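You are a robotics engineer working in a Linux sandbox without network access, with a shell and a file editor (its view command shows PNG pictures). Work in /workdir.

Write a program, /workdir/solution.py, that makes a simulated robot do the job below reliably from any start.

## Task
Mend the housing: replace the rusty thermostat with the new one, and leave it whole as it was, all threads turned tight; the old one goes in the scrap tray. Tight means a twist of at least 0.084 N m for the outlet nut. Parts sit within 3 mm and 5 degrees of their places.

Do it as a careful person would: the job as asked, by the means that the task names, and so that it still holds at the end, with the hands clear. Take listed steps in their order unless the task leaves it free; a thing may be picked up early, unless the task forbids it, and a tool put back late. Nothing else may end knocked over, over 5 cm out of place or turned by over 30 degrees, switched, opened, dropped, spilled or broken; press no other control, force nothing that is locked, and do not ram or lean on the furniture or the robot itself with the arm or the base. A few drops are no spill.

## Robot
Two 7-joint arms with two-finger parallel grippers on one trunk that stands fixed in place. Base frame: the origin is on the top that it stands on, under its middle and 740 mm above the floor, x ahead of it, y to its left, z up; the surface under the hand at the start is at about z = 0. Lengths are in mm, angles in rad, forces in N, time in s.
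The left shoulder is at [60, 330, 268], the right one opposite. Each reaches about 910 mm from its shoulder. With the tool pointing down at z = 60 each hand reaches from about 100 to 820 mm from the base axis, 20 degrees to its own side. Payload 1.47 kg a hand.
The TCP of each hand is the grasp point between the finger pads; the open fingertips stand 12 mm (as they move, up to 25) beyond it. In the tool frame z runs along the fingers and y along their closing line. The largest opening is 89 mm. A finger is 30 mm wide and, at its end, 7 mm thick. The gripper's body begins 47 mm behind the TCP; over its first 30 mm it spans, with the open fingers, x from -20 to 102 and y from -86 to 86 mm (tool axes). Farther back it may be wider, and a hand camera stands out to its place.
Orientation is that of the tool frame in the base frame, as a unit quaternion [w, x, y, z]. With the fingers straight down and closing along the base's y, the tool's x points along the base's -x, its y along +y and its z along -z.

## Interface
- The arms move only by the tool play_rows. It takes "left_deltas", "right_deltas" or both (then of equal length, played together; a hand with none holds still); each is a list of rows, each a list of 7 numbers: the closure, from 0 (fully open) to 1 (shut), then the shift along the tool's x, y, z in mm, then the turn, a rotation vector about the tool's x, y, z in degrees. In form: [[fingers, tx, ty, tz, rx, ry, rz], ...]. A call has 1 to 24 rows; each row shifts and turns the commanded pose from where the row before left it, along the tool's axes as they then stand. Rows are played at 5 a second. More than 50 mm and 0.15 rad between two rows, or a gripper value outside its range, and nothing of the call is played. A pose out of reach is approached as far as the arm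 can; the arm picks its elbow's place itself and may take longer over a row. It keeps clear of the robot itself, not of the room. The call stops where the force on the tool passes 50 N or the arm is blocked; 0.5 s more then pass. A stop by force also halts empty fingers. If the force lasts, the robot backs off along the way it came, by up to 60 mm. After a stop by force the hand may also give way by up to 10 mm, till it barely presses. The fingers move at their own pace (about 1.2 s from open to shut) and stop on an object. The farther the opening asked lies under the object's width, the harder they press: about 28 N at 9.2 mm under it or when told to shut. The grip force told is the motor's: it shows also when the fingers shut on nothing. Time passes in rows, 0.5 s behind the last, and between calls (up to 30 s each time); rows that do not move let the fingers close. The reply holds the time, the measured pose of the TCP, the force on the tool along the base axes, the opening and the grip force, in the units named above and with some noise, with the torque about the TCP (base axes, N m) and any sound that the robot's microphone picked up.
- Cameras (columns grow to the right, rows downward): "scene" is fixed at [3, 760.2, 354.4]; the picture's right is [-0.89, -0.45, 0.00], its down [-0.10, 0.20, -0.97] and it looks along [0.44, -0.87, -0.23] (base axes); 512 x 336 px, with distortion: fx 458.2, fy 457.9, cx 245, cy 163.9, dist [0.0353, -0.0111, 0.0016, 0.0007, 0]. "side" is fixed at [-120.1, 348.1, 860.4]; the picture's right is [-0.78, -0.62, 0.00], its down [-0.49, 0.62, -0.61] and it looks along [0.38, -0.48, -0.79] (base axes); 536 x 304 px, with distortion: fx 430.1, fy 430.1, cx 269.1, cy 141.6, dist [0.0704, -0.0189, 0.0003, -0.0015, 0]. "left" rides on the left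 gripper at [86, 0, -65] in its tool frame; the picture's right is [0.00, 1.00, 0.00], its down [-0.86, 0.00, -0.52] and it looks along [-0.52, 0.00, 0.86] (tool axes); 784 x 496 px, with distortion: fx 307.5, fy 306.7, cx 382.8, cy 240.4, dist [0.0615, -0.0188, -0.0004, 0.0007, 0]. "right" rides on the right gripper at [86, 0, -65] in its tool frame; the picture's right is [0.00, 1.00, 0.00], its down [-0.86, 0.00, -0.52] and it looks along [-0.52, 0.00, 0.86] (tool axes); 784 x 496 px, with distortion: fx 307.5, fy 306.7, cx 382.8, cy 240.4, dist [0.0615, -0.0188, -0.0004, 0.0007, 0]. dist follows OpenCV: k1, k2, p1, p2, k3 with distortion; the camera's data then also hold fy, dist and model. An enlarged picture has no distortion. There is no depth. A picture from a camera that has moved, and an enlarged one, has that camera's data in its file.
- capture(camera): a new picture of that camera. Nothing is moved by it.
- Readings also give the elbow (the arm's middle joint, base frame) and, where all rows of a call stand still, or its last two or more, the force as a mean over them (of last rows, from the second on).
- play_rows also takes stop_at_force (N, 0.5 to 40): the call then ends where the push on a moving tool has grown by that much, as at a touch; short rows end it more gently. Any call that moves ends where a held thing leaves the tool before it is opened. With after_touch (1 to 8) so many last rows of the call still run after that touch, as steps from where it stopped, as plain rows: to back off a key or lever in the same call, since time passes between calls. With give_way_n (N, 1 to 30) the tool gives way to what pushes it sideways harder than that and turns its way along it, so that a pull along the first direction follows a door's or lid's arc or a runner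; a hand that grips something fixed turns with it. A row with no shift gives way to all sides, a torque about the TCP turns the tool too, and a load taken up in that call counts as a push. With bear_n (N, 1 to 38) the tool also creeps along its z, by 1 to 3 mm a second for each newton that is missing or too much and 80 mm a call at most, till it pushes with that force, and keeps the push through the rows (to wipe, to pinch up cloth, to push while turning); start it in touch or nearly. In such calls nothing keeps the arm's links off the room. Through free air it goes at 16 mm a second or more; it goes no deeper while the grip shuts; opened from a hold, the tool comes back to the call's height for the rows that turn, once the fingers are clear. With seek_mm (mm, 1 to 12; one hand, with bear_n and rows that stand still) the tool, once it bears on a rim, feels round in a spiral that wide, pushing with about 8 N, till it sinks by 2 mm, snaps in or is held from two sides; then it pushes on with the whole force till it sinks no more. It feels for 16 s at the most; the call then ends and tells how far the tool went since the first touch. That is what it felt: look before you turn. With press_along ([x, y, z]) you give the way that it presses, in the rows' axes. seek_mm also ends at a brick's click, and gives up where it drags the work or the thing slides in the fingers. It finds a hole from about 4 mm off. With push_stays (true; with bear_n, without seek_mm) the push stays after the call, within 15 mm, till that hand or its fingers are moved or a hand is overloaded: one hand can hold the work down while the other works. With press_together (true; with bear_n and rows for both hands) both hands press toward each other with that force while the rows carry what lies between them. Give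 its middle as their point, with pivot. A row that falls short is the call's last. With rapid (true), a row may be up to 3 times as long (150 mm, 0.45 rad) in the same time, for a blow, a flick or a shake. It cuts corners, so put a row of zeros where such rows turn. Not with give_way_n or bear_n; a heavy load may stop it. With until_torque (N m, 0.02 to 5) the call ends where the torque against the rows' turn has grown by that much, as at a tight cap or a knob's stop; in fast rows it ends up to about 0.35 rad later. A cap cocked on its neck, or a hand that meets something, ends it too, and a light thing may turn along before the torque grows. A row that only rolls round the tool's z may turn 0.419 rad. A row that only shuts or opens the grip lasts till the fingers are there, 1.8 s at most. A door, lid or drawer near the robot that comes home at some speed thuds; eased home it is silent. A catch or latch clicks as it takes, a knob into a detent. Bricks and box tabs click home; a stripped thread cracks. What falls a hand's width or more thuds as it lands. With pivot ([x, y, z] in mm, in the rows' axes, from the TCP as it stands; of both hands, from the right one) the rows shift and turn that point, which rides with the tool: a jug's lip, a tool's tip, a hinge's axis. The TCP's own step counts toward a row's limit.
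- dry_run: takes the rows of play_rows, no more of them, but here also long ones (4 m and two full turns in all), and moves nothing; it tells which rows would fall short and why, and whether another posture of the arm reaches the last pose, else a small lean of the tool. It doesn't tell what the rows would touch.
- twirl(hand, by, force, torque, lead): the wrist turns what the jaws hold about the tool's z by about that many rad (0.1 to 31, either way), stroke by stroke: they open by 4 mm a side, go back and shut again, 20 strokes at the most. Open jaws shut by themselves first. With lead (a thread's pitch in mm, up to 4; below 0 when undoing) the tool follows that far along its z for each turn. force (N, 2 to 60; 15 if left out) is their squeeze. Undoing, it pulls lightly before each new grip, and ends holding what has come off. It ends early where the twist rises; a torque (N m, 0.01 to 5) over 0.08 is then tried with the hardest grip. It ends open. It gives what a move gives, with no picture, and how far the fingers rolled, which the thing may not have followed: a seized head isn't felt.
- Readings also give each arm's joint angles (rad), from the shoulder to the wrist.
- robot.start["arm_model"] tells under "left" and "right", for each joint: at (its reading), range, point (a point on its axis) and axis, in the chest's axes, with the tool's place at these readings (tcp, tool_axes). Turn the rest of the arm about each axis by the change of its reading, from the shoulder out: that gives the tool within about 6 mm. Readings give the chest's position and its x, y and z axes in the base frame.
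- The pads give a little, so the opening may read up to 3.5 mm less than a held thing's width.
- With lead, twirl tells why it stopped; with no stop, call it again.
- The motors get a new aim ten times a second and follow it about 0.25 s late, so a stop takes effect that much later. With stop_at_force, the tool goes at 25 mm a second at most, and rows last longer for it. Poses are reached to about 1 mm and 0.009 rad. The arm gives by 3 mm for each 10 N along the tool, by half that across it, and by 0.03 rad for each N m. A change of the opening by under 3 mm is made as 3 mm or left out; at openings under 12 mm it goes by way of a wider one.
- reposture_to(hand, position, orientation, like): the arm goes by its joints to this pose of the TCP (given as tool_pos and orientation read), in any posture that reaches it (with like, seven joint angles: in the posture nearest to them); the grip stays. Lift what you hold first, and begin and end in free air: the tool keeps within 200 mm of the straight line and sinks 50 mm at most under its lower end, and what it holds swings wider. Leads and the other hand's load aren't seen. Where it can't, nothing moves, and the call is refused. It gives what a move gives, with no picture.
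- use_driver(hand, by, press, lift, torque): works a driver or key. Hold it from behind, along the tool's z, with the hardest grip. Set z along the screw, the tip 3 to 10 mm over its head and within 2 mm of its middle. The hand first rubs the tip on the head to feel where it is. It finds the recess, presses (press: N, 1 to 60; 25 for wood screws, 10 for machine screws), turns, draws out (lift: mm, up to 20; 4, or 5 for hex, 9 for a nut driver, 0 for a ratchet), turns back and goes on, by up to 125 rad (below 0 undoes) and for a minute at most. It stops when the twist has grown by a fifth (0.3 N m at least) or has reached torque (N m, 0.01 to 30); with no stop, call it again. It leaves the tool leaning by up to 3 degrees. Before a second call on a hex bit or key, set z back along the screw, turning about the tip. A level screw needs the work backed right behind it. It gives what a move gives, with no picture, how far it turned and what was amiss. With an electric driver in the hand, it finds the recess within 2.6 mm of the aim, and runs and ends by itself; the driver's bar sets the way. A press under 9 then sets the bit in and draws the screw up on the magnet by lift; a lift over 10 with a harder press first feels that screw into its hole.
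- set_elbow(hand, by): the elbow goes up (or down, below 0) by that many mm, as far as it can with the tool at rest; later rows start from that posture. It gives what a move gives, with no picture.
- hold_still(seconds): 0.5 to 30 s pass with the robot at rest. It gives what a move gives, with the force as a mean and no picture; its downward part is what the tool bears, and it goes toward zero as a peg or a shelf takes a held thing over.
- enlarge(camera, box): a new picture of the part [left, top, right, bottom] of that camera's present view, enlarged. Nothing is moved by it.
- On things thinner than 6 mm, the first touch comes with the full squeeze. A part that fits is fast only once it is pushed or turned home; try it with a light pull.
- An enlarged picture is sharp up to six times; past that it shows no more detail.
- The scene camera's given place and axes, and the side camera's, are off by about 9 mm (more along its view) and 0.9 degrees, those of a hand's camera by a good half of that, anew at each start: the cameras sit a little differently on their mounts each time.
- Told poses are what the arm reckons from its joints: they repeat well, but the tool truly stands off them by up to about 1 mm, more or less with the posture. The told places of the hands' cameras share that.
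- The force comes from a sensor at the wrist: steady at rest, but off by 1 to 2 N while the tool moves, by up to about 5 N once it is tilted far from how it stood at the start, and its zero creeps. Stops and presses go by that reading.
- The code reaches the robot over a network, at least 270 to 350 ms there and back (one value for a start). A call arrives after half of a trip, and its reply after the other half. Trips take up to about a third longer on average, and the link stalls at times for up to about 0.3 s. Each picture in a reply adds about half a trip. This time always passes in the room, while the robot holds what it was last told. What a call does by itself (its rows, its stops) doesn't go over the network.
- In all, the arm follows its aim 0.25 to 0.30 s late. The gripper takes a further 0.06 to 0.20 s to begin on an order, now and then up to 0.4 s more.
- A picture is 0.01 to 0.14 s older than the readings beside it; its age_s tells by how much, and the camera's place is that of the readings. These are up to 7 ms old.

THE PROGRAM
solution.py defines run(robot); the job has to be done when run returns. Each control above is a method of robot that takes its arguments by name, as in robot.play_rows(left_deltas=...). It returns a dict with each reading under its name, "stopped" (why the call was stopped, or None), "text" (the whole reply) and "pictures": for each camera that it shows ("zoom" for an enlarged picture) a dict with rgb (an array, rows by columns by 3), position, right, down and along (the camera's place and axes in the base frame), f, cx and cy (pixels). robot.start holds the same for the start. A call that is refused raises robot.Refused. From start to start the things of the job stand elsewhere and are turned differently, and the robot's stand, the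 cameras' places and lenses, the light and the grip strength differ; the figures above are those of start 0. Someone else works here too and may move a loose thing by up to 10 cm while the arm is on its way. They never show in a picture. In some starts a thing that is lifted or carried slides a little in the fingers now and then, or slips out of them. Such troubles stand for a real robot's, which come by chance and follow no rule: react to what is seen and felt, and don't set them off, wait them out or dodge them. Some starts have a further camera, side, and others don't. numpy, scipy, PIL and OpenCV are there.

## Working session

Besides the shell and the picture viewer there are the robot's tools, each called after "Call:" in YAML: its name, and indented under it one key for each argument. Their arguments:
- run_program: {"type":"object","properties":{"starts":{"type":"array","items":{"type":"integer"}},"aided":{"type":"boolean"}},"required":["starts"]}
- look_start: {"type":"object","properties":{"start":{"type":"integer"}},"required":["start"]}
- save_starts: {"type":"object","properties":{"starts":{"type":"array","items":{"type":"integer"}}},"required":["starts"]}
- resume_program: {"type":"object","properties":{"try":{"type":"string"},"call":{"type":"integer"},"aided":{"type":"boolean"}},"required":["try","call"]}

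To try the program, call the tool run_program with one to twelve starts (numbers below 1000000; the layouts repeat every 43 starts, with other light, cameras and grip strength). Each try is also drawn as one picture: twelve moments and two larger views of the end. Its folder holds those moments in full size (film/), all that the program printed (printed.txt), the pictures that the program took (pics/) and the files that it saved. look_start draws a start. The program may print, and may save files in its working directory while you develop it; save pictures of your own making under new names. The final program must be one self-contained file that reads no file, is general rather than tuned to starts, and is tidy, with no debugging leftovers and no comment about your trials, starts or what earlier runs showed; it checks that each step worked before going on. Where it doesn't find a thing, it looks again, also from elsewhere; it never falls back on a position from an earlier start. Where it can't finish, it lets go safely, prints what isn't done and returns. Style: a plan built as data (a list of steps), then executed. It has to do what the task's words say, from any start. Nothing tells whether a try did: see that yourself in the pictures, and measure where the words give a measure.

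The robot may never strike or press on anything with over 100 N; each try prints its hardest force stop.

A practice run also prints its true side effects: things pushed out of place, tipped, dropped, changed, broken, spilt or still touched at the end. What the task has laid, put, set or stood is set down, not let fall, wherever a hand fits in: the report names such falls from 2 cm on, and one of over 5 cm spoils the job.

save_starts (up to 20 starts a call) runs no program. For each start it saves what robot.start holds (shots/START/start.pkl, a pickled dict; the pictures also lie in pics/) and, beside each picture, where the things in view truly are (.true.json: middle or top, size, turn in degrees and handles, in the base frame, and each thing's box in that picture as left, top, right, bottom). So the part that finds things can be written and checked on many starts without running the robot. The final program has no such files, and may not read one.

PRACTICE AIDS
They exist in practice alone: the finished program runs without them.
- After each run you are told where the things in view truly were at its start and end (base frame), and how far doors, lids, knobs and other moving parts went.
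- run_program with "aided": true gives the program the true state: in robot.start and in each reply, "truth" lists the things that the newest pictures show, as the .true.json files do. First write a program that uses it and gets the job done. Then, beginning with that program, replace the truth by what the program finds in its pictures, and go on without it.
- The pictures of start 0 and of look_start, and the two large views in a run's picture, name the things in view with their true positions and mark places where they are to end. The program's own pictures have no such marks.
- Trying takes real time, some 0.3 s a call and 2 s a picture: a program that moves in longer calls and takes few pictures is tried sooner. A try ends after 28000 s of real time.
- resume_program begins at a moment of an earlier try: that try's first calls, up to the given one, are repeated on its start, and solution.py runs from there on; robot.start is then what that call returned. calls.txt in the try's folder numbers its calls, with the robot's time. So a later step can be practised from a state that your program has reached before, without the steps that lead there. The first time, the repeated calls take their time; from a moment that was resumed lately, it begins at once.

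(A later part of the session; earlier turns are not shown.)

```bash
cd /workdir && sed -n 520,890p src/40_job.py
```

```text
            raise Setback(f"the {part.name} sticks")

    def set_down(self, place):
        """Lower the held part to a pose until it touches, and let go. One that has swung round touches early."""
        arm, part = self.arm, self.held
        self.go(shifted(place, dz=45) @ inverse(self.hold))
        seen = self.follow_hold(arm.look())
        tool = place @ inverse(self.hold)
        arm.move(shifted(tool, dz=42))
        touched = arm.feel(shifted(tool, dz=14), 4) or arm.feel(shifted(tool, dz=-8), 3.5, step=2)
        self.check_hold()
        if touched and arm.pose[2, 3] > tool[2, 3] + max(0, -lowest(tool, self.grasped.width)) + 8:
            if seen:
                self.table.bare &= self.table.distance(place[:3, 3]) > 50
                raise Setback(f"something is in the way of the {part.name}")
            self.upset.add(part)
        self.let_go(place)

    def let_go(self, place):
        self.poses[self.held], self.held = place, None
        self.back_off()

    def back_off(self):
        self.arm.grip(self.grasped.opening)
        self.arm.move(backed(self.arm.pose, self.grasped.hover), step=20)

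    def line_up(self, height, aside):
        """Bring the held part exactly over its seat by sight. Returns the tool's pose at the seat."""
        arm, part = self.arm, self.held
        for count in range(4):
            seat = levelled(self.poses[HOUSING], self.poses[HOUSING][2, 3]) @ part.seat
            tool = shifted(self.nearest(part, seat, self.hold), *aside)
            goal = shifted(tool, dz=height)
            if count == 3 or (mismatch(part, goal @ self.hold, self.pose(part)) < (0.35, 0.35, 1)).all():
                break
            arm.move(goal, step=15)
            view = arm.look()
            self.follow_hold(view)
            self.follow_housing(view)
        return tool

    def insert(self, depth, choose=None):
        """Lower the held part onto the housing until it is at most that far over its seat."""
        arm, part = self.arm, self.held
        tool = (choose or self.easiest)(part, self.poses[HOUSING] @ part.seat, self.hold)
        self.go(shifted(tool, dz=(148 if OUTLET in self.seated else 116) - part.seat[2, 3]))
        view = arm.look()
        self.follow_hold(view)
        self.follow_housing(view)
        for aside in ASIDES:
            tool = self.line_up(part.entry + 4, aside)
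            arm.feel(shifted(tool, dz=depth - 4), 4, step=2)
            if part in NUTS and arm.pose[2, 3] - tool[2, 3] >= depth:
                arm.seek()
            self.check_hold()
            if arm.pose[2, 3] - tool[2, 3] < depth:
                return
            arm.move(shifted(arm.pose, dz=tool[2, 3] + part.entry + 7 - arm.pose[2, 3]), step=4)
        raise Setback(f"the {part.name} does not go onto its seat")

    def regrip(self, sweep):
        """Rows that let go of a nut, turn the hand by a sweep and take the nut again."""
        arm, count = self.arm, math.ceil(abs(sweep) / 24)
        arm.opening = 21
        rows = [arm.row()] + [arm.row(turn=(0, 0, -sweep / count))] * count
        arm.opening = 0
        return rows + [arm.row()]

    def stroke(self, sweep, step=24.0, pitch=PITCH):
        """Rows that turn the held nut along its thread; below 0 is clockwise from above."""
        count = round(abs(sweep) / step)
        rises = np.diff(np.round(np.linspace(0, pitch * sweep / 360, count + 1), 1))
        return [self.arm.row((0, 0, -rise), (0, 0, -sweep / count)) for rise in rises]

    def start_of_stroke(self, sweep):
        """A chooser of the grasp on a nut that leaves the wrist room for a stroke."""
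        return lambda *grasp: min(equivalents(*grasp), key=lambda tool: abs(self.arm.roll(tool) + sweep / 2))

    # ---- the steps

    def find_housing(self):
        for x, pitch in ((370, 20), (460, 0), (400, 40)):
            for arm in self.arms:
                lookout = pointing_down((x, arm.sign * 150, 380), arm.sign * 15, pitch)
                arm.move(arm.raised(arm.pose, 360))
                arm.unwind(lookout)
                arm.travel(lookout, 340)
                self.survey(arm.look())
            if HOUSING in self.poses:
                return
        raise Setback("the housing is nowhere to be seen")

    def survey(self, view):
        """Note the bare table in a picture, and the things that it shows better than any before."""
        self.table.add(view)
        for part in (TRAY, NEW) if self.arm else (HOUSING, TRAY, NEW):
            best = self.scores.get(part, SEEN)
            score = self.spot(part, view, (450, 0), 480, slack=3, least=best)
            if score:
                self.scores[part] = score
        if NEW in self.poses and TRAY in self.poses and apart(self.poses[NEW], self.poses[TRAY]) < 90:
            del self.poses[NEW], self.scores[NEW]

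    def choose_arm(self):
        """The nearer arm on the side of the gasket's tab works; the other waits out of the way."""
        def cost(arm):
            x, y, _ = apply(inverse(self.poses[HOUSING]), arm.shoulder)
            return y > 0, math.hypot(x, y)
        self.arm, self.idle = sorted(self.arms, key=cost)
        idle = self.idle
        position = idle.shoulder + (430, -20 * idle.sign, 230)
        parked = pointing_down(position, idle.easy_yaw(position) - idle.sign * 135)
        idle.unwind(parked)
        idle.move(parked)

    def calibrate(self):
        """Find how the camera truly sits on the hand, from views of the housing all round."""
        arm, model, told, seen = self.arm, self.assembly(), [], []
        arm.mount = np.eye(4)
        for roll in (-120, 0, 120):
            place = self.poses[HOUSING][:3, 3]
            arm.travel(pointing_down((*place[:2], 215), arm.easy_yaw(place) + arm.sign * roll), 340)
            view = arm.look()
            pose, score = recognise(view, HOUSING, model, place, 130, slack=3)
            if score < SEEN:
                self.locate(HOUSING)
                raise Setback("the housing is not where it was")
            pose, _ = fit(model, pose, [view], (2, 2, 3, 0.7, 0.7, 1), reaches=(6, 3, 2, 2, 2))
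            self.poses[HOUSING] = levelled(pose)
            told.append(view.pose)
            seen.append(inverse(view.pose) @ pose)
            self.survey(view)

        def misfit(x):
            marks, twist = oblong(70, -100, 100, -100, 100), CAMERA[2, :3] @ x[6:]
            true, mount = apply(upright(x[0], x[1], 0, x[2]), marks), pose_of(x[3:6], x[6:])
            gaps = [apply(camera @ mount @ housing, marks) - true for camera, housing in zip(told, seen)]
            return np.append(gaps, twist)

        housing = self.poses[HOUSING]
        result = least_squares(misfit, [*housing[:2, 3], yaw_of(housing)] + [0] * 6)
        if np.abs(result.fun).max() > 1.2:
            raise Setback("the views of the housing disagree")
        arm.mount = pose_of(result.x[3:6], result.x[6:])
        self.poses[HOUSING] = upright(*result.x[:2], 0, result.x[2])

    def unscrew(self, part):
        arm = self.arm
        if part in self.seated:
            self.grasp(part, choose=self.start_of_stroke(STROKE))
            for count in range(16):
                arm.play((self.regrip(-STROKE) if count else []) + self.stroke(STROKE))
                if count >= 9:
                    before = arm.pose
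                    if not arm.feel(shifted(before, dz=7), 3.5, step=1.5):
                        break
                    arm.move(before)
            else:
                raise Setback(f"the {part.name} does not come off")
            self.lift(part, 10)
        self.lay_aside(part)

    def lay_aside(self, part):
        if part in self.seated:
            self.grasp(part)
            self.lift(part, part.entry + 6)
        if part is self.held:
            self.put_away()
        self.stand_up(part)
        self.locate(part)

    def peel_off(self, part):
        """The gasket tends to cling: it is given time to peel off while the studs still guide it."""
        if part in self.seated:
            self.grasp(part)
            for rise, looks in ((12, 8), (14, 20)):
                self.lift(part, rise)
                for _ in range(looks):
                    self.arm.wait(8)
                    if self.gasket_lies(self.arm.look(False)):
                        break
            self.lift(part, 14)
        self.lay_aside(part)

    def gasket_lies(self, view):
        self.follow_housing(view)
        seat = self.pose(GASKET)
        _, support = fit(GASKET.model, seat, [view], (1, 1, 0.3, 0.3, 0.3, 1), self.screen(view, GASKET), (5, 3, 2, 2))
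        return support > 0.73

    def tray_place(self, hold):
        """Where in the tray a thermostat that is held like this can be set, or None."""
        arm, tray, grasp = self.arm, levelled(self.poses[TRAY]), inverse(hold)
        towards = apply(inverse(tray), arm.shoulder)[:2]
        for limit in (15, 25, 34):
            x, y, _ = apply(tray, (*np.clip(towards, -limit, limit), 0))
            place = upright(x, y, 4, arm.easy_yaw((x, y)) - yaw_of(grasp))
            if all(arm.reaches(shifted(place, dz=dz) @ grasp) for dz in (0, 45)):
                return place
        return None

    def scrapped(self, view):
        """Whether a picture shows a solid disc of rust within the tray."""
        disc = np.r_[dots(24, 17, count=16), dots(24, 11, count=10), dots(24, 5, count=4)]
        places = (self.poses[TRAY] @ upright(x, y, 0) for x in range(-48, 49, 3) for y in range(-48, 49, 3))
        return RUSTY not in self.seated and any(view.has("rust", apply(place, disc)).mean() > 0.85 for place in places)

    def scrap(self, part):
        if self.scrapped(self.locate(TRAY)):
            return
        choices = [leaning_grasp(pitch) for pitch in (0, 15, 25, 35, 42, 48)]
        self.grasp(part, next((g for g in choices if self.tray_place(inverse(g.tool)) is not None), choices[-1]))
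        self.lift(part, 42 if part in self.seated else 15)
        place = self.tray_place(self.hold)
        if place is None:
            raise Setback("the scrap tray is out of reach")
        self.go(shifted(place, dz=45) @ inverse(self.hold))
        if self.follow(TRAY, self.arm.look()) is None:
            raise Setback("the scrap tray is not where it was")
        self.set_down(place)
        if not self.scrapped(self.arm.look()):
            raise Setback(f"the {part.name} is not in the scrap tray")

    def put_on(self, part, depth=1.5):
        """Fetch a part and set it on the housing, at most depth over its seat."""
        if part in self.seated:
            return
        self.grasp(part)
        view = self.arm.look(free=False)
        self.poses[part] = view.tool @ self.hold
        with contextlib.suppress(Setback):
            self.hold = inverse(view.tool) @ alike(self.measure(part, view), self.poses[part], part.period)
        self.lift(part, 15)
        self.insert(depth, self.clear_view if part in NUTS else None)
        self.let_go(self.poses[HOUSING] @ part.seat)
        self.check_seat(part, self.arm.look())

    def check_seat(self, part, view):
        """Count a part as seated if the picture shows it there; one that has fallen there may lie askew."""
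        if part is NEW and RUSTY in self.seated:
            return
        least = CLEAR if part in self.upset - self.seated else CONFIRMED
        self.seated.add(part)
        try:
            self.follow_housing(view)
            if part.shows(view, self.measure(part, view, least=least)) < SUSPECTED:
                raise Setback(f"the {part.name} is not on its seat")
        except Setback:
            self.seated.discard(part)
            raise
        self.upset.discard(part)

    def screw_on(self, part):
        arm = self.arm
        if part not in self.seated:
            self.put_on(part, 10.5)
        self.grasp(part, choose=self.start_of_stroke(-STROKE))
        home, floor = yaw_of(arm.pose), (self.pose(part) @ part.grasp.tool)[2, 3] + 1
        for _ in range(16):
            back = 60 * round(((home - yaw_of(arm.pose) + 30) % 360 - 30) / 60)
            if back:
                arm.play(self.regrip(back))
            height = arm.pose[2, 3] - floor
            rows = self.stroke(-STROKE, 24 if height > 2.5 else 10, PITCH if height > 0 else 0)
            if arm.play(rows, until_torque=0.1) and self.tighten() > 1.25 * TIGHT:
                break
        else:
            raise Setback(f"the {part.name} does not get tight")
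        self.back_off()
        view = arm.look()
        self.follow_housing(view)
        if self.measure(part, view)[2, 3] > self.pose(part)[2, 3] + 3:
            self.unscrew(part)
            raise Setback(f"the {part.name} has jammed above its seat")

    def tighten(self):
        """Turn the held nut on by small steps until it is well tight, or its corners spread the jaws.

        A light push keeps the housing from turning along. Returns the twist that the nut has taken."""
        arm, twists, twist = self.arm, [], 0.0
        arm.play([arm.row((0, 0, 1.5))])
        while len(twists) < 3 or (len(twists) < 16 and twist < 2 * TIGHT and arm.width < 14.1):
            arm.play(self.stroke(-3, 3))
            twists.append(arm.reading("wrist_torque")[2])
            twist = max(twist, sum(twists[-3:]) / 3)
        arm.play([arm.row((0, 0, -1.5))])
        return twist

    def free_hand(self):
        """Get the hand clear of the work, and set down whatever it holds."""
        arm = self.arm
        if self.held is None:
            arm.grip(max(arm.opening, min(arm.width + 12, FULL_OPENING)))
        if arm.pose[2, 3] < 170:
            with contextlib.suppress(Setback):
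                arm.feel(arm.raised(backed(arm.pose, 20), min(arm.pose[2, 3] + 60, 190)), 12)
        self.check_hold()
        if self.held:
            self.put_away()
        if lean_of(arm.pose) > 10:
            arm.feel(self.above(arm.pose[:3, 3], max(arm.pose[2, 3], TRAVEL_HEIGHT)), 12, step=15)

    def withdraw(self):
        if self.arm:
            self.free_hand()
            self.arm.move(self.arm.raised(self.arm.pose, 260))

    def recover(self, setback, *parts):
        """After a setback: empty the hand, see where the housing is, and whether the step's part is on it."""
        if isinstance(setback, Balk):
            self.balks.append(setback.tool)
        if self.arm is None:
            return
        self.free_hand()
        self.arm.unwind(self.above(self.arm.pose[:3, 3], 300))
        view = self.locate(HOUSING)
        for part in parts:
            self.upset.add(part)
            with contextlib.suppress(Setback):
                self.check_seat(part, view)


def leaning_grasp(pitch):
    """A grasp on a thermostat's bridge with the fingers leaning, their lower corner just clear of it."""
    slope = max(math.tan(math.radians(pitch)), 1e-6)
    middle = (min(30 * math.cos(math.radians(pitch)), 10 / slope) - 10 * slope) / 2
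    return dataclasses.replace(RUSTY.grasp, tool=pointing_down((middle, 0, 31.3), 0, pitch) @ pose_of((15, 0, -25)))


PLAN = [
    ("find the housing", Job.find_housing),
    ("choose the arm", Job.choose_arm),
    ("calibrate the hand camera", Job.calibrate),
    ("find the new thermostat and stand it up", Job.stand_up, NEW),
    ("take off the first nut", Job.unscrew, NUTS[0]),
    ("take off the second nut", Job.unscrew, NUTS[1]),
    ("take off the outlet", Job.peel_off, OUTLET),
    ("take off the gasket", Job.lay_aside, GASKET),
    ("put the rusty thermostat in the scrap tray", Job.scrap, RUSTY),
    ("seat the new thermostat", Job.put_on, NEW),
    ("put the gasket back", Job.put_on, GASKET),
    ("put the outlet back", Job.put_on, OUTLET),
    ("screw on the first nut", Job.screw_on, NUTS[0]),
    ("screw on the second nut", Job.screw_on, NUTS[1]),
    ("check that the first nut is still tight", Job.screw_on, NUTS[0]),
    ("take the hand away", Job.withdraw),
]


def attempt(job, title, action, *parts):
    setback = None
    for _ in range(8):
        try:
            if setback:
                job.recover(setback, *parts)
            action(job, *parts)
            print("done:", title)
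            return True
        except Setback as trouble:
            setback = trouble
            print(f"setback ({title}): {setback}")
    return False


def run(robot):
    job = Job(robot)
    for index, step in enumerate(PLAN):
        if not attempt(job, *step):
            attempt(job, *PLAN[-1])
            print("NOT DONE:", "; ".join(title for title, *_ in PLAN[index:-1] or PLAN[-1:]))
            return
```

```bash
cd /workdir && cat src/30_arm.py; cat ctx.sh
```

```text
# ---------------------------------------------------------------- the arm

CAMERA = pose_of((86.2, 0, -64.0), (0, -31.13, 0)) @ upright(0, 0, 0, 90)
TRAVEL_HEIGHT = 205.0
FELT_HEIGHT = 160.0
EASY_ROLL = 135.0
UPPER_ARM, FOREARM = 298.0, 351.0


def hand(opening):
    """Balls (x, y, z, radius) in tool axes that fill the camera, the fingers' links and the wrist."""
    link = 35 + opening / 2
    return np.array([(88, 0, -68, 25), (0, -link, -40, 20), (0, link, -40, 20), (0, 0, -100, 42), (0, 0, -190, 60)])


def lowest(tool, opening):
    """The height of the hand's lowest point."""
    tips = [(x, y * (opening / 2 + 7), fingertip(opening), 0) for x in (-15, 15) for y in (-1, 1)]
    balls = np.r_[tips, hand(opening)]
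    return (apply(tool, balls[:, :3])[:, 2] - balls[:, 3]).min()


def backed(tool, distance):
    """The tool drawn back from a grasp, as nearly upward as the jaws allow."""
    closing = tool[:3, 1]
    return shifted(tool, *distance * unit(closing * (closing @ DOWN) - DOWN))


class Setback(Exception):
    """Something went otherwise than planned; the step may be tried again."""


class Balk(Setback):
    """The hand could not get to a pose."""

    def __init__(self, tool, message):
        super().__init__(message)
        self.tool = tool


class Arm:
    """One arm: it keeps the commanded pose, and how far the tool truly stands off it."""

    def __init__(self, robot, side):
        self.robot, self.side = robot, side
        self.sign = 1 if side == "left" else -1
        self.readings = dict(robot.start)
        joint = robot.start["arm_model"][side]["point"][1]
        self.shoulder = np.add(robot.start["chest position"], np.array(joint) @ robot.start["chest axes"])
        self.command = self.told()
        self.error = np.zeros(6)
        self.opening = self.width
        self.mount = np.eye(4)

    def call(self, control, **arguments):
        try:
            reply = getattr(self.robot, control)(**arguments)
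        except self.robot.Refused as refusal:
            raise Setback(f"{control} was refused: {refusal}") from refusal
        self.readings.update(reply)
        return reply

    def reading(self, name):
        return self.readings[f"{self.side}_{name}"]

    def told(self):
        w, x, y, z = self.reading("orientation")
        return pose_of(self.reading("tool_pos"), Rotation.from_quat([x, y, z, w]).as_rotvec(degrees=True))

    @property
    def width(self):
        return float(self.reading("gripper_width"))

    @property
    def pose(self):
        return nudged(self.command, self.error)

    def easy_yaw(self, position):
        """The tool's yaw at a place with the last joint in the middle of its range."""
        x, y = np.subtract(position[:2], self.shoulder[:2])
        return math.degrees(math.atan2(y, x)) + 180

    def wrist(self, pose):
        """With the elbow up: where the wrist bends as seen from the shoulder, the forearm's
        direction, and the direction from the bend across to the tool's axis."""
        axis, top = pose[:3, 2], apply(pose, (0, 0, -247)) - self.shoulder
        forearm = unit(top * (1, 1, 0))
        for _ in range(3):
            across = unit(forearm - (forearm @ axis) * axis)
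            bend = top - 76 * across
            span = length(bend)
            fold = math.acos(min(1, (span ** 2 + FOREARM ** 2 - UPPER_ARM ** 2) / (2 * FOREARM * span)))
            slope = math.asin(bend[2] / span) - fold - 0.22
            forearm = np.append(unit(bend[:2]) * math.cos(slope), math.sin(slope))
        return bend, forearm, across

    def roll(self, pose):
        """About how far the last joint is turned from its middle at a tool pose."""
        x, y, _ = self.wrist(pose)[2] @ pose[:3, :3]
        return math.degrees(math.atan2(y, x))

    def reaches(self, pose):
        bend = self.wrist(pose)[0]
        return 105 < length(bend) < 640 and length(bend[:2]) > 70

    def flexed(self, pose):
        """How far the wrist is from being straight or bent backward, 1 at best."""
        bend, forearm, _ = self.wrist(pose)
        side = unit(np.cross(bend, DOWN))
        return pose[:3, 2] @ np.cross(side, forearm) + 0.6 * abs(pose[:3, 2] @ side)

    def row(self, shift=(0, 0, 0), turn=(0, 0, 0)):
        closure = float(np.clip(1 - self.opening / FULL_OPENING, 0, 1))
        return [closure] + [round(float(value), 1) for value in (*shift, *turn)]

    def path(self, goals, step, turn=8.2):
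        """Poses from the commanded one through the goals that keep the last joint off its stops."""
        start, joint = self.command, self.sign * math.degrees(self.reading("joint angles")[6])
        for goal in goals:
            goal = nudged(goal, -self.error)
            way, lean = goal[:3, 3] - start[:3, 3], swing(start[:3, 2], goal[:3, 2])
            spin = turn_of(inverse(pose_of(turn=lean) @ start) @ goal)[2]
            change = -spin - wrap(self.easy_yaw(goal[:3, 3]) - self.easy_yaw(start[:3, 3]))
            joint += change + wrap(self.roll(goal) - self.roll(start) - change)
            spin, joint = spin + joint - wrap(joint), wrap(joint)
            count = math.ceil(max(length(way) / step, math.hypot(spin, length(lean)) / turn, 1))
            for share in np.arange(1, count + 1) / count:
                yield nudged(start, [*way * share, *lean * share]) @ upright(0, 0, 0, spin * share)
            start = goal

    def rows_along(self, poses):
        rows, now = [], self.command
        for pose in poses:
            change = inverse(now) @ pose
            rows.append(self.row(change[:3, 3], turn_of(change)))
            now = now @ pose_of(rows[-1][1:4], rows[-1][4:])
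        return rows

    def can(self, *goals):
        """Whether the arm can travel to these poses in turn."""
        way = [self.pose]
        for goal in goals:
            way += self.route(way[-1], goal, TRAVEL_HEIGHT) + [goal]
        if min(map(self.flexed, self.path(way[1:], 150, 20))) < 0.3:
            return False
        rows = self.rows_along(self.path(way[1:], 400, 60))[:24]
        try:
            return "every row is in reach" in self.robot.dry_run(**{self.side + "_deltas": rows})["text"]
        except self.robot.Refused:
            return False

    def play(self, rows, **options):
        """Play rows. Returns why they were stopped, or None."""
        for first in range(0, len(rows), 24):
            batch, before = rows[first:first + 24], self.told()
            reply = self.call("play_rows", **{self.side + "_deltas": batch}, **options)
            end = functools.reduce(lambda pose, row: pose @ pose_of(row[1:4], row[4:]), batch, self.command)
            if reply["stopped"]:
                self.catch_up(before, end)
                return reply["stopped"]
            off = inverse(end) @ self.told()
            if length(off[:3, 3]) > 8 or length(turn_of(off)) > 6:
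                self.command = self.told()
                raise Balk(end, f"the {self.side} arm fell short of its goal")
            self.command = end
        return None

    def catch_up(self, before, end):
        """Work out where the commanded pose was left by a call that stopped short of its end."""
        told, way = self.told(), unit(end[:3, 3] - self.command[:3, 3])
        guess = shifted(self.command, *way * (way @ (told[:3, 3] - before[:3, 3])))
        if length(turn_of(inverse(self.command) @ end)) > 3:
            guess = nudged(guess, [0, 0, 0, 0, 0, yaw_of(told) - yaw_of(guess)])
        astray = length(guess[:3, 3] - told[:3, 3]) > 3 or length(turn_of(inverse(guess) @ told)) > 2
        self.command = told if astray else guess

    def move(self, *goals, step=45.0):
        """Go through free air."""
        stopped = self.play(self.rows_along(self.path(goals, step)))
        if stopped and "blocked" in stopped:
            raise Balk(goals[-1], f"the {self.side} arm was blocked")
        if stopped:
            raise Setback(f"the {self.side} arm was stopped: {stopped}")

    def raised(self, pose, height):
        """A pose raised to a height, or as far as the arm reaches."""
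        poses = (shifted(pose, dz=dz) for dz in np.linspace(max(height - pose[2, 3], 0), 0, 16))
        return next(filter(self.reaches, poses), pose)

    def route(self, start, goal, height):
        """The poses on the way up from one pose and over to another."""
        way = [start, goal]
        if apart(*way) < 4 and length(turn_of(inverse(start) @ goal)) < 10:
            return []
        near, far = sorted(way, key=lambda pose: self.raised(pose, height)[2, 3], reverse=True)
        if self.raised(far, height)[2, 3] < height - 1:
            way.insert(1, shifted(far, *(near[:2, 3] - far[:2, 3]) / 2))
        return [self.raised(pose, height) for pose in way]

    def travel(self, goal, height=TRAVEL_HEIGHT, step=45.0):
        """Go up, over and down to a pose; near the table the last stretch is felt."""
        brink = self.raised(goal, min(FELT_HEIGHT, height, goal[2, 3] + 50))
        self.move(*self.route(self.pose, goal, height), brink, step=step)
        self.raise_elbow()
        if brink[2, 3] > goal[2, 3] and self.feel(goal, 12, step=10):
            raise Balk(goal, f"the {self.side} hand met something on its way down")

    def feel(self, goal, force=4.0, step=4.0):
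        """Go slowly to a pose. Returns whether something was met on the way."""
        return self.play(self.rows_along(self.path([goal], step)), stop_at_force=force) is not None

    def seek(self):
        """Feel round for the way on, with what is held bearing on a rim."""
        self.call("play_rows", **{self.side + "_deltas": [self.row()] * 2}, bear_n=6, seek_mm=3)
        self.command = self.told()

    def grip(self, opening):
        self.opening = opening
        self.play([self.row()])

    def wait(self, seconds):
        self.call("hold_still", seconds=seconds)

    def raise_elbow(self):
        """Bring the elbow back over the line from shoulder to wrist, and unwind the arm if need be."""
        x, y = unit(self.wrist(self.command)[0][:2])
        if lean_of(self.command) < 10 and abs(np.subtract(self.reading("elbow"), self.shoulder) @ (-y, x, 0)) > 45:
            self.call("set_elbow", hand=self.side, by=150)
        if self.command[2, 3] > TRAVEL_HEIGHT - 5 and lean_of(self.command) < 10:
            self.unwind(self.command)

    def unwind(self, goal):
        """If a joint has run far from its usual place, go to a pose by the joints."""
        joints = self.reading("joint angles")
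        if abs(joints[2]) < 1.4 and abs(joints[4]) < 1.9 and joints[5] > 0 and abs(joints[6]) < 3.03:
            return
        x, y, _ = goal[:3, 3] - self.shoulder
        like = [-self.sign * math.atan2(y, x), 0.2, 0, joints[3], 0, 1.0, self.sign * math.radians(self.roll(goal))]
        *turn, w = Rotation.from_matrix(goal[:3, :3]).as_quat().tolist()
        self.call("reposture_to", hand=self.side, position=goal[:3, 3].tolist(), orientation=[w, *turn], like=like)
        self.command = self.told()

    def look(self, free=True):
        """A picture of the hand camera. In free air its place also tells where the tool stands."""
        picture = self.call("capture", camera=self.side)["pictures"][self.side]
        axes = Rotation.from_matrix(np.c_[picture["right"], picture["down"], picture["along"]])
        told = pose_of(picture["position"], axes.as_rotvec(degrees=True))
        tool = told @ inverse(CAMERA)
        if free:
            self.error = np.r_[tool[:3, 3] - self.command[:3, 3], turn_of(tool @ inverse(self.command))]
        return View(picture, told @ self.mount, fingers(self.width).at(tool), tool)


# usage: sh ctx.sh run start from to truth-regex
sed -n "$3,$4p" runs/$1_start$2/log.txt | K="$5" python3 -c "
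import sys,re,os
for x in sys.stdin:
    x=x.rstrip()
    if ' fit ' in x[:16] and not os.environ.get('FIT') or 'every row is in reach' in x: continue
    x=re.sub(r'<([a-z]+ [a-z]+) (\[[^>]*)>',lambda m:'<'+m[2].replace('.0','').replace(',','')+'>' if re.search(os.environ['K'],m[1]) else '',x)
    x=re.sub(r'told-cmd \[[^]]*\] | Tz \S+|err \[[^]]*\]|<travel|<go','',x); print(re.sub(' +',' ',x)[:200])"
```

```bash
cd /workdir && grep -n "setback\|done:\|DROP\|drop" runs/043_start232/log.txt | cut -c1-200 | head -60; ls runs/043_start232 | head -20; cat x4.py
```

```text
26:done: find the housing
29:done: choose the arm
66:done: calibrate the hand camera
77:done: find the new thermostat and stand it up
136:done: take off the first nut
197:done: take off the second nut
248:done: take off the outlet
280:done: take off the gasket
318:done: put the rusty thermostat in the scrap tray
349:TESTDROP new thermostat [450.3 30.6 36.6 y179.9 t0.1]
355:done: seat the new thermostat
392:done: put the gasket back
433:done: put the outlet back
548:done: screw on the first nut
571:TESTDROP second nut [414.2 31.3 148.3 y105.5 t0.2]
572:setback (screw on the second nut): the second nut has slipped out of the fingers
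691:setback (screw on the second nut): the second nut has slipped out of the fingers
1050:setback (screw on the second nut): the second nut has slipped out of the fingers
1409:setback (screw on the second nut): the second nut won't stand
calls.txt
film
film.png
fits.pkl
log.txt
pics
printed.txt
solution.py
state0.pkl
state1.pkl
state10.pkl
state11.pkl
state12.pkl
state13.pkl
state2.pkl
state3.pkl
state4.pkl
state5.pkl
state6.pkl
state7.pkl
_D = dict(left=None, step=None, job=None, todo=None, rnd=None)
_lift0 = Job.lift
def _lift(self, part, height):
    _lift0(self, part, height)
    if _D['step'] in _D['todo'] and (part is not OUTLET or height == 14 or _D['step'] == 11):
        _D['left'] = int(_D['rnd'].integers(4, 34)); _D['job'] = self
Job.lift = _lift
_play1 = Arm.play
def _play2(self, rows, **o):
    job = _D['job']
    if _S['t'] > _LIMIT: raise KeyboardInterrupt
    if _D['left'] is None or job.held is None or 'peel' in _who() and 'lift' in _who() or rows[0][0] < 1:
        if job and job.held is None: _D['left'] = None
        return _play1(self, rows, **o)
    if _D['left'] >= len(rows):
        _D['left'] -= len(rows); return _play1(self, rows, **o)
    k = _D['left']; _D['left'] = None; _D['todo'].discard(_D['step'])
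    c = float(np.clip(1 - (job.grasped.width + 12) / FULL_OPENING, 0, 1))
    _play1(self, rows[:k] + [[c] + r[1:] for r in rows[k:k + 3]] + [[c] + [0] * 6] * 2 + [self.row()], **o); _play1(self, [self.row()])
    print('TESTDROP', job.held.name, _f(job.pose(job.held)))
    return 'test drop'
Arm.play = _play2
_attempt1 = attempt
def attempt(job, *step):
    if _D['todo'] is None:
        s = int(os.getcwd().split('start')[-1]) if 'start' in os.getcwd() else int(abs(job.arms[0].command[0, 3]) * 10)
        _D['rnd'] = np.random.default_rng(s); _D['todo'] = set(_D['rnd'].choice(_STEPS, _NDROP, replace=False).tolist()); print('TODO', _D['todo'])
    _D['step'] = [s[0] for s in PLAN].index(step[0]); _D['left'] = None
    return _attempt1(job, *step)
_LIMIT = 1650; _STEPS = [4, 5, 6, 7, 8, 9, 10, 11, 12, 13]; _NDROP = 4
```

```bash
cd /workdir && cat src/25_parts.py
```

```text
# ---------------------------------------------------------------- the parts

@dataclasses.dataclass(frozen=True, eq=False)
class Grasp:
    tool: np.ndarray                # the tool's pose in the part's axes
    width: float                    # between the shut jaws
    opening: float                  # of the jaws on the way there
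    hover: float = 45.0             # how far before it the fingers are still clear of the part


@dataclasses.dataclass(frozen=True, eq=False)
class Part:
    """A thing of the job. Its seat is a pose in the housing's axes."""
    name: str
    model: Model
    alone: Model = Model()          # colours that show only where it stands alone on the table
    period: float = 360.0           # it looks the same when turned by this much
    round: bool = False             # its colours don't tell how it is turned
    radius: float = 70.0            # the room it takes on the table
    seat: np.ndarray = None
    entry: float = 0.0              # the height over its seat at which it first meets the housing
    grasp: Grasp = None
    # for a part that has fallen:
    downs: tuple = ()               # which of its directions may point down when it has come to rest
    pinches: tuple = ()             # where it can be had: middle, closing direction, width, depths on the pads
    sway: float = 0.0               # the tilt from which it rocks back upright when let go
    sides: tuple = (np.eye(4),)     # it is the same when laid on any of these

    @property
    def colour(self):
        return (self.model + self.alone).patches[0][0]

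    @property
    def size(self):
        """How far it reaches from its middle."""
        return float(np.linalg.norm(self.model.edges[:, :3] - self.model.middle, axis=1).max())

    def shows(self, view, pose):
        """The share of it that has its colour in a picture, if it is at a pose."""
        points = [points for colour, points in (self.model + self.alone).patches if colour == self.colour]
        return view.has(self.colour, apply(pose, np.concatenate(points))).mean()


def level_ways(count):
    return [(math.cos(angle), math.sin(angle), 0) for angle in np.arange(count) * math.pi / count]


def nut(name, x):
    return Part(name, nut_model(), blob("brass", 5, 5, 16), period=60, round=True, radius=25,
                seat=upright(x, 0, 85), entry=13.5, grasp=Grasp(pointing_down((0, 0, 26.5), 90), 13, 24, 25),
                downs=((1, 0, 0), (0, 0, 1)), sway=30,
                pinches=(*(((0, 0, 5.3), way, 14, (4.5,)) for way in level_ways(6)),
                         ((0, 0, 5.2), (0, 0, 1), 10.3, (4,))))


def thermostat(name, colour):
    return Part(name, thermostat_model(), blob(colour, 24, 17, 40), period=180, round=True, radius=45,
                seat=upright(0, 0, 35), entry=3, grasp=Grasp(pointing_down((0, 0, 56.3), 0), 12, 30),
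                downs=(*((x, y, -0.49) for x, y, _ in level_ways(4)), (0, 0.6, 0.8), (0, 0, 1)), sway=6,
                pinches=(((0, 0, 37), (0, 1, 0), 12, (5.5,)),
                         *(((0, 0, 25.4), way, 54, (7, 12)) for way in level_ways(8))))


HOUSING = Part("housing", housing_model())
SENSOR = prism(dots(26, 14, count=12), 48).blind().at(pose_of((0, 0, 28), (90, 0, 0)))
TRAY = Part("scrap tray", tray_model(), period=90)
NUTS = (nut("first nut", -STUD), nut("second nut", STUD))
RUSTY = thermostat("rusty thermostat", "rust")
NEW = thermostat("new thermostat", "brass")
OUTLET = Part("outlet", outlet_model(), outlet_alone(), seat=upright(0, 0, 65), entry=33.5,
              grasp=Grasp(pointing_down((0, 8, 61), 90), 32, 52), sway=30,
              downs=((0, 0.78, -0.62), *((x * side, y, z) for side in (-1, 1)
                                         for x, y, z in ((0.33, -0.8, 0.5), (0.61, -0.15, 0.78)))),
              pinches=(*(((0, y, 47 + y / 7), (x, -z / 7, z), 32, (9, 18)) for y in (20, 40)
                         for x, z, _ in level_ways(8)),
                       ((0, 0, 4), (0, 1, 0), 72, (8,)),
                       *(((side * STUD, 0, 9.6), (0, 0, 1), 19.3, (9,)) for side in (-1, 1))))
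GASKET = Part("gasket", gasket_model(), gasket_alone(), radius=65, seat=upright(0, 0, 62), entry=36.5,
              grasp=Grasp(pointing_down((0, -51, 22), -90), 24, 33),
              sides=(np.eye(4), pose_of((0, 0, 3), (0, 180, 0))), sway=40,
              pinches=(((0, -51, 1.5), (1, 0, 0), 24, (2.8,)),
                       *((apply(turned, (0, 26, 1.5)), turned[:3, 1], 19, (2.8,))
                         for turned in (upright(0, 0, 0, turn) for turn in (0, -29, 29, -151, 151))),
                       *(((x, y, 1.5), (0, 0, 1), 3, (6,)) for x, y in ((0, -51), (0, 29), (-42, 0), (42, 0)))))


def grounded(part, pose):
    """The pose raised or lowered until the part touches the table."""
    return shifted(pose, dz=-part.model.bottom(pose))


@functools.cache
def rests(part):
    """The poses in which a part can lie on the table, the upright one first."""
    tipped = [pose_of(turn=swing(down, DOWN)) @ upright(0, 0, 0, turn) @ pose_of(-part.model.middle)
              for down in part.downs for turn in np.arange(0, 360, part.period if any(down[:2]) else 360)]
    return [np.eye(4)] + [grounded(part, pose) for pose in tipped]


def resting(part, pose):
    """The pose tipped about the part's middle onto the nearest side that it can lie on."""
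    up = max((rest[2, :3] for rest in rests(part)), key=lambda up: up @ pose[2, :3])
    middle = apply(pose, part.model.middle)
    return pose_of(middle, swing(pose[:3, :3] @ up, -DOWN)) @ pose_of(-middle) @ pose


@functools.cache
def grasps(part):
    """All the ways to pinch a part, from all round, with how firm each is.

    One with a corner of the pads is less firm, and so is one where a pad rides on a ridge."""
    found = []
    for middle, closing, width, depths in part.pinches:
        for sign, turn, x, depth in itertools.product((-1, 1), range(0, 360, 12), (-11, 0, 11), depths):
            pinch = pose_of(middle, swing((0, sign, 0), closing)) @ pose_of(turn=(0, turn, 0))
            tool = pinch @ pose_of((x, 0, depth - fingertip(width)))
            gap = gripper(width + 5).gap(apply(inverse(tool), part.model.edges[::2, :3]))
            if gap > 0:
                firmness = depth - abs(x) / 2 - 20 * (gap < 1.3)
                found.append((Grasp(tool, width, min(width + 14, FULL_OPENING)), firmness))
    return found


def colour_share(view, model, pose):
    """How well the least fitting patch of a model shows its colour."""
    if not view.inside(view.project(pose[None, :3, 3]), 15)[0]:
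        return 0.0
    return min(float(view.has(colour, apply(pose, points)).mean()) for colour, points in model.patches)


def recognise(view, part, model, around, radius, screen=Model(), slack=1.0, taken=()):
    """The upright pose near a place where a part shows best, and how well (0 if nowhere).

    taken lists poses of things that look alike, each with the distance to keep from it."""
    yaws = [0] if part.round else np.arange(0, part.period, 7.5)
    best = None, 0.0
    for place in likely_places(view, model, around, radius, yaws, 2.5 if part.radius < 30 else 4):
        if any(apart(place, other) < near for other, near in taken):
            continue
        turns = np.arange(0, part.period, 20) if part.round else [0]
        spread = (3 + 2 * slack, 3 + 2 * slack, 2 * slack, 0.2, 0.2, 6)
        rough = [fit(model, place @ upright(0, 0, 0, turn), [view], spread, screen, (14, 6, 3)) for turn in turns]
        pose, _ = max(rough, key=lambda result: result[1])
        pose, support = fit(model, pose, [view], (1, 1, slack, 0.1, 0.1, 3), screen, (5, 3, 2, 2))
        score = support * min(1.0, colour_share(view, model, pose) / 0.45)
        if score > best[1]:
            best = pose, score
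    return best


def varied(part, poses, count=24):
    """The first few of some poses that are not turned like one before them."""
    turns = np.array([upright(0, 0, 0, turn)[:3, :3] for turn in np.arange(0, 360, 10 if part.round else 360)])
    chosen, taken = [], np.zeros((1, 3, 3))
    for pose in poses:
        if len(chosen) < count and (len(chosen) < count / 2 or (taken * pose[:3, :3]).sum(axis=(1, 2)).max() < 2.85):
            chosen.append(pose)
            taken = np.r_[taken, pose[:3, :3] @ turns]
    return chosen


def edges_shown(part, views, pose, screen=Model()):
    """How many of a part's edge points the views should show."""
    outlines = [apply(pose, part.model.outline(apply(inverse(pose), view.eye))[:, :3]) for view in views]
    return sum(np.count_nonzero(~screen.hides(points, view.eye)) for points, view in zip(outlines, views))


def settle(part, views, guesses, screen):
    """The best of several rough poses of a part after a fit of its edges, and how well it shows."""
    def score(pose, support):
        colour = max(part.shows(view, pose) for view in views)
        in_sight = edges_shown(part, views, pose, screen) / edges_shown(part, views, pose)
        return support * min(1, colour / 0.3) * min(1, in_sight / 0.5)

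    shift, turn = part.size / 25, 5 + 30 / part.size
    spread = np.array([shift] * 3 + [turn] * 3)
    rough = [fit(part.model, guess, views, spread, screen, (10, 5, 3)) for guess in varied(part, guesses)]
    rough.sort(key=lambda result: -result[1])
    fine = [fit(part.model, pose, views, spread / 1.5, screen, (8, 5, 3, 2, 2)) for pose, _ in rough[:5]]
    pose, best = max(((pose, score(pose, support)) for pose, support in fine), key=lambda result: result[1])
    if part in NUTS:
        pose = nut_side(part, views, pose, best, screen)
    return min((pose @ side for side in part.sides), key=tilt_of), best


def nut_side(part, views, pose, score, screen):
    """A nut looks much the same from either end and a little tilted: the pose that explains the most edges."""
    ends = [resting(part, pose) @ end for end in (np.eye(4), pose_of(2 * part.model.middle, (180, 0, 0)))]
    ends += [grounded(part, end) for end in ends if part.model.bottom(end) > 2]
    found = [fit(part.model, end @ upright(0, 0, 0, turn), views, (1, 1, 1, 0.1, 0.1, 8), screen, (5, 3, 2, 2))
             for end in ends for turn in (-20, 0, 20)]
    return max(found + [(pose, score - 0.15)],
               key=lambda result: edges_shown(part, views, result[0]) * (result[1] - 0.5))[0]


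class TableMap:
    """Where pictures have shown the bare table, and where at most something low stands on it."""
    CELL, CORNER, SHAPE = 5.0, np.array([-100.0, -600.0]), (220, 240)

    def __init__(self):
        self.cells = self.CORNER + self.CELL * np.moveaxis(np.indices(self.SHAPE), 0, -1)
        self.bare, self.low = np.zeros(self.SHAPE, bool), np.zeros(self.SHAPE, bool)

    def add(self, view):
        points = np.c_[self.cells.reshape(-1, 2), np.zeros(self.bare.size)]
        near = np.linalg.norm(points - view.eye, axis=1) < 2 * view.eye[2]
        self.bare |= (near & (view.has("table", points) > 0)).reshape(self.SHAPE)
        self.low |= (near & (view.has("low", points) > 0)).reshape(self.SHAPE)

    def distance(self, place):
        return np.linalg.norm(self.cells - place[:2], axis=2)

    def room(self, free):
        """For each cell, the distance to the nearest one that isn't free; specks don't count."""
        free = cv2.morphologyEx(np.pad(free, 3).astype(np.uint8), cv2.MORPH_CLOSE, np.ones((3, 3), np.uint8))
        return self.CELL * cv2.distanceTransform(free, cv2.DIST_L2, 5)[3:-3, 3:-3]

    def at(self, table, places):
        index = np.clip(np.round((places - self.CORNER) / self.CELL).astype(int), 0, np.array(self.SHAPE) - 1)
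        return table[index[..., 0], index[..., 1]]
```

```bash
cd /workdir && sh ctx.sh 043 232 565 800 'second nut' | cut -c1-190
```

```text
 714.9 #281 r feel<lift<put_on<screw_on [300.4 31.3 42.3 y-114.3 t0.1] F [-0.3, -0.5, 0.2] w 13.1 q3,7 30 0
 720.1 #282 r move<insert<put_on [413.4 31.5 174.9 y-175.3 t0.2] F [0.3, -0.1, 0.4] w 0.0 q3,7 26 45
 721.3 #283 r move<insert<put_on [413.4 31.5 174.9 y-175.3 t0.2] F [0.3, -0.1, 0.4] w 0.0 q3,7 26 45
TESTDROP second nut [414.2 31.3 148.3 y105.5 t0.2]
setback (screw on the second nut): the second nut has slipped out of the fingers
 722.9 #284 r grip<free_hand<recover [413.4 31.5 174.9 y-175.3 t0.2] F [0.3, -0.1, 0.4] w 12.0 q3,7 26 45
 724.4 #285 r move<look_from<locate [449.1 31.3 205.0 y-175.3 t0.0] F [0.5, -0.6, 0.6] w 12.0 q3,7 25 43
 #286 look 
 728.1 #287 r move<look_from<search [414.2 31.4 205.0 y-175.4 t0.0] F [0.1, -0.6, 0.3] w 60.4 q3,7 26 44
 #288 look 
 739.5 #289 r move<close_views<search [287.6 40.4 129.4 y-40.0 t0.0] F [-0.1, -0.3, 0.2] w 60.4 q3,7 33 -81
 742.5 #290 r feel<close_views<search [287.6 40.4 79.4 y-40.0 t0.0] F [0.2, -0.7, 0.7] w 60.4 q3,7 32 -76
 #291 look 
 746.9 #292 r feel<close_views<search<stand_up<grasp [332.6 94.0 79.3 y-40.0 t0.0] F [0.4, -0.5, 0.2] w 60.4 q3,7 29 -72
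 #293 look 
 758.4 #296 r move<turn_over<stand_up [328.7 51.1 120.2 y-28.0 t0.0] F [0.1, -0.5, 0.2] w 27.6 q3,7 32 -92
 761.4 #297 r feel<turn_over<stand_up [328.7 51.0 70.2 y-28.0 t0.0] F [0.1, -0.4, 0.5] w 27.6 q3,7 30 -88
 #298 look 
 763.4 #299 r feel<close_on<turn_over<stand_up<grasp [328.5 51.2 62.2 y-28.0 t0.1] F [0.3, -0.3, 0.6] w 27.6 q3,7 30 -87
 766.4 #300 r feel<close_on<turn_over<stand_up<grasp [328.6 51.2 25.2 y-28.0 t0.1] F [0.1, -0.1, 0.5] w 27.6 q3,7 27 -84
 768.1 #301 r grip<close_on<turn_over<stand_up<grasp [328.6 51.2 25.2 y-28.0 t0.1] F [-0.1, -0.2, 0.7] w 13.1 q3,7 27 -84
 770.4 #302 r feel<lift<turn_over<stand_up [328.6 51.2 50.2 y-28.0 t0.1] F [0.2, -0.1, 0.5] w 13.1 q3,7 29 -87
 776.2 #303 r move<set_down<turn_over [585.1 -35.0 120.5 y-84.9 t0.1] F [0.3, -0.2, 0.6] w 12.7 q3,7 16 -60
 779.2 #304 r feel<set_down<turn_over [585.0 -35.0 70.5 y-84.9 t0.1] F [0.0, -0.5, 0.5] w 12.7 q3,7 15 -59
 #305 look 
 781.2 #306 r move<set_down<turn_over<stand_up<grasp [584.7 -34.9 66.8 y-85.0 t0.3] F [0.2, -0.3, 0.0] w 12.7 q3,7 15 -58
 783.6 #307 r feel<set_down<turn_over<stand_up<grasp [584.7 -34.9 38.8 y-85.0 t0.3] F [0.1, -0.2, 0.3] w 12.7 q3,7 14 -58
 786.3 #308 r feel<set_down<turn_over<stand_up<grasp [584.7 -34.8 24.9 y-85.0 t0.3] F [0.6, 0.0, 1.0] w 12.7 q3,7 14 -57 stopped in row 10 (right hand): the force on the tool changed by as m
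 787.6 #309 r grip<back_off<let_go<set_down<turn_over [584.7 -34.8 24.9 y-85.0 t0.3] F [0.5, -0.1, 0.5] w 28.3 q3,7 14 -57
 789.2 #310 r move<back_off<let_go<set_down<turn_over [584.5 -34.8 69.9 y-85.0 t0.3] F [0.3, -0.5, 0.1] w 28.3 q3,7 15 -58
 791.1 #311 r move<look_from<search [585.0 -35.0 205.0 y-85.0 t0.0] F [-0.4, -0.1, 0.5] w 60.4 q3,7 17 -61
 #312 look 
 800.0 #313 r move<close_views<search [596.6 6.2 129.5 y-160.0 t0.1] F [0.4, 0.4, 0.7] w 60.4 q3,7 6 14
 802.9 #314 r feel<close_views<search [596.6 6.2 79.5 y-160.0 t0.1] F [0.4, -0.6, 0.4] w 60.4 q3,7 5 14
 #315 look 
 807.2 #316 r feel<close_views<search<stand_up<grasp [620.5 -59.6 79.5 y-160.0 t0.0] F [0.2, -0.3, 0.1] w 60.4 q3,7 5 8
 #317 look 
 822.3 #320 r move<turn_over<stand_up [584.8 -35.4 120.4 y-147.9 t0.0] F [0.1, -0.3, 0.2] w 28.3 q3,7 8 0
 825.2 #321 r feel<turn_over<stand_up [584.9 -35.4 70.4 y-147.9 t0.0] F [0.3, -0.2, 0.7] w 28.3 q3,7 7 1
 #322 look 
 827.1 #323 r feel<close_on<turn_over<stand_up<grasp [584.9 -35.7 62.4 y-147.9 t0.2] F [0.4, -0.4, 0.2] w 28.3 q3,7 7 1
 830.0 #324 r feel<close_on<turn_over<stand_up<grasp [584.8 -35.8 25.4 y-147.9 t0.2] F [0.2, -0.5, 0.4] w 28.3 q3,7 7 1
 831.7 #325 r grip<close_on<turn_over<stand_up<grasp [584.8 -35.8 25.4 y-147.9 t0.2] F [0.3, -0.2, 0.6] w 12.7 q3,7 7 1
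 834.1 #326 r feel<lift<turn_over<stand_up [584.8 -35.9 50.4 y-147.9 t0.2] F [0.5, -0.6, -0.3] w 12.7 q3,7 7 0
 837.2 #327 r move<set_down<turn_over [523.1 -17.2 172.5 y-143.8 t0.5] F [0.0, -0.2, 0.3] w 0.0 q3,7 10 1 heard: thud stopped in row 11 (right hand): the held thing left the tool; the comman
setback (screw on the second nut): the second nut has slipped out of the fingers
 838.7 #328 r grip<free_hand<recover [523.1 -17.2 172.5 y-143.8 t0.5] F [-0.1, -0.3, 0.2] w 12.0 q3,7 10 1
 840.5 #329 r move<look_from<locate [449.5 31.0 205.0 y-143.8 t0.0] F [-0.1, 0.0, 0.2] w 12.0 q3,7 14 9
 #330 look 
 844.1 #331 r move<look_from<search [523.2 -17.3 205.0 y-144.1 t0.0] F [0.0, -0.4, 0.3] w 60.0 q3,7 11 0
 #332 look 
 851.9 #333 r move<close_views<search [582.0 9.5 130.0 y180.0 t0.0] F [0.7, -0.2, 0.5] w 60.0 q3,7 5 35
 854.8 #334 r feel<close_views<search [582.0 9.6 80.0 y180.0 t0.0] F [0.2, -0.3, 0.3] w 60.0 q3,7 5 35
 #335 look 
 859.1 #336 r feel<close_views<search<stand_up<grasp [581.9 -60.4 80.0 y180.0 t0.1] F [0.4, -0.2, 0.4] w 60.0 q3,7 4 29
 #337 look 
 871.0 #340 r move<turn_over<stand_up [568.0 -26.4 120.6 y177.2 t0.1] F [0.3, -0.1, 0.3] w 27.9 q3,7 5 35
 873.9 #341 r feel<turn_over<stand_up [568.0 -26.5 70.6 y177.2 t0.1] F [0.4, -0.3, 0.8] w 27.9 q3,7 4 36
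 #342 look 
 875.8 #343 r feel<close_on<turn_over<stand_up<grasp [567.9 -26.1 62.5 y177.0 t0.1] F [-0.1, -0.4, 0.6] w 27.9 q3,7 4 36
 878.7 #344 r feel<close_on<turn_over<stand_up<grasp [567.8 -26.1 25.5 y177.0 t0.1] F [0.0, -0.4, 0.7] w 27.9 q3,7 4 36
 880.4 #345 r grip<close_on<turn_over<stand_up<grasp [567.8 -26.1 25.5 y177.0 t0.1] F [-0.1, -0.4, 1.0] w 14.8 q3,7 4 36
 882.9 #346 r feel<lift<turn_over<stand_up [567.8 -26.1 50.5 y177.0 t0.1] F [0.3, -0.3, 0.3] w 14.8 q3,7 4 36
 888.6 #347 r move<set_down<turn_over [300.0 31.0 120.5 y-90.0 t0.1] F [-0.2, -0.2, 0.0] w 14.8 q3,7 23 -33
 891.5 #348 r feel<set_down<turn_over [300.0 31.0 70.5 y-90.0 t0.1] F [0.3, -0.1, 0.1] w 14.8 q3,7 23 -29
 #349 look 
 893.3 #350 r move<set_down<turn_over<stand_up<grasp [300.3 31.0 68.2 y-90.4 t0.6] F [0.2, 0.0, 0.1] w 14.8 q3,7 23 -29
 895.8 #351 r feel<set_down<turn_over<stand_up<grasp [300.3 31.0 40.2 y-90.4 t0.6] F [0.4, -0.1, 0.3] w 14.8 q3,7 21 -26
 898.7 #352 r feel<set_down<turn_over<stand_up<grasp [300.3 31.0 25.1 y-90.4 t0.6] F [0.0, -0.4, 0.9] w 14.8 q3,7 20 -25 stopped in row 10 (right hand): the force on the tool changed by as m
 900.2 #353 r grip<back_off<let_go<set_down<turn_over [300.3 31.0 25.1 y-90.4 t0.6] F [0.1, -0.6, 0.0] w 27.9 q3,7 20 -24
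 901.7 #354 r move<back_off<let_go<set_down<turn_over [299.9 31.0 70.1 y-90.4 t0.6] F [0.2, -0.6, 0.3] w 27.9 q3,7 23 -28
 903.6 #355 r move<look_from<search [300.0 20.0 205.0 y-90.4 t0.0] F [0.0, -0.2, 0.3] w 60.0 q3,7 23 -37
 #356 look 
 910.6 #357 r move<close_views<search [259.0 9.7 129.6 y-40.0 t0.0] F [0.0, -0.4, 0.1] w 60.0 q3,7 21 -83
 913.5 #358 r feel<close_views<search [259.0 9.7 79.6 y-40.0 t0.0] F [0.4, -0.4, 0.5] w 60.0 q3,7 21 -81
 #359 look 
 917.8 #360 r feel<close_views<search<stand_up<grasp [303.9 63.2 79.6 y-40.0 t0.1] F [0.3, 0.0, 0.3] w 60.0 q3,7 20 -77
 #361 look 
```

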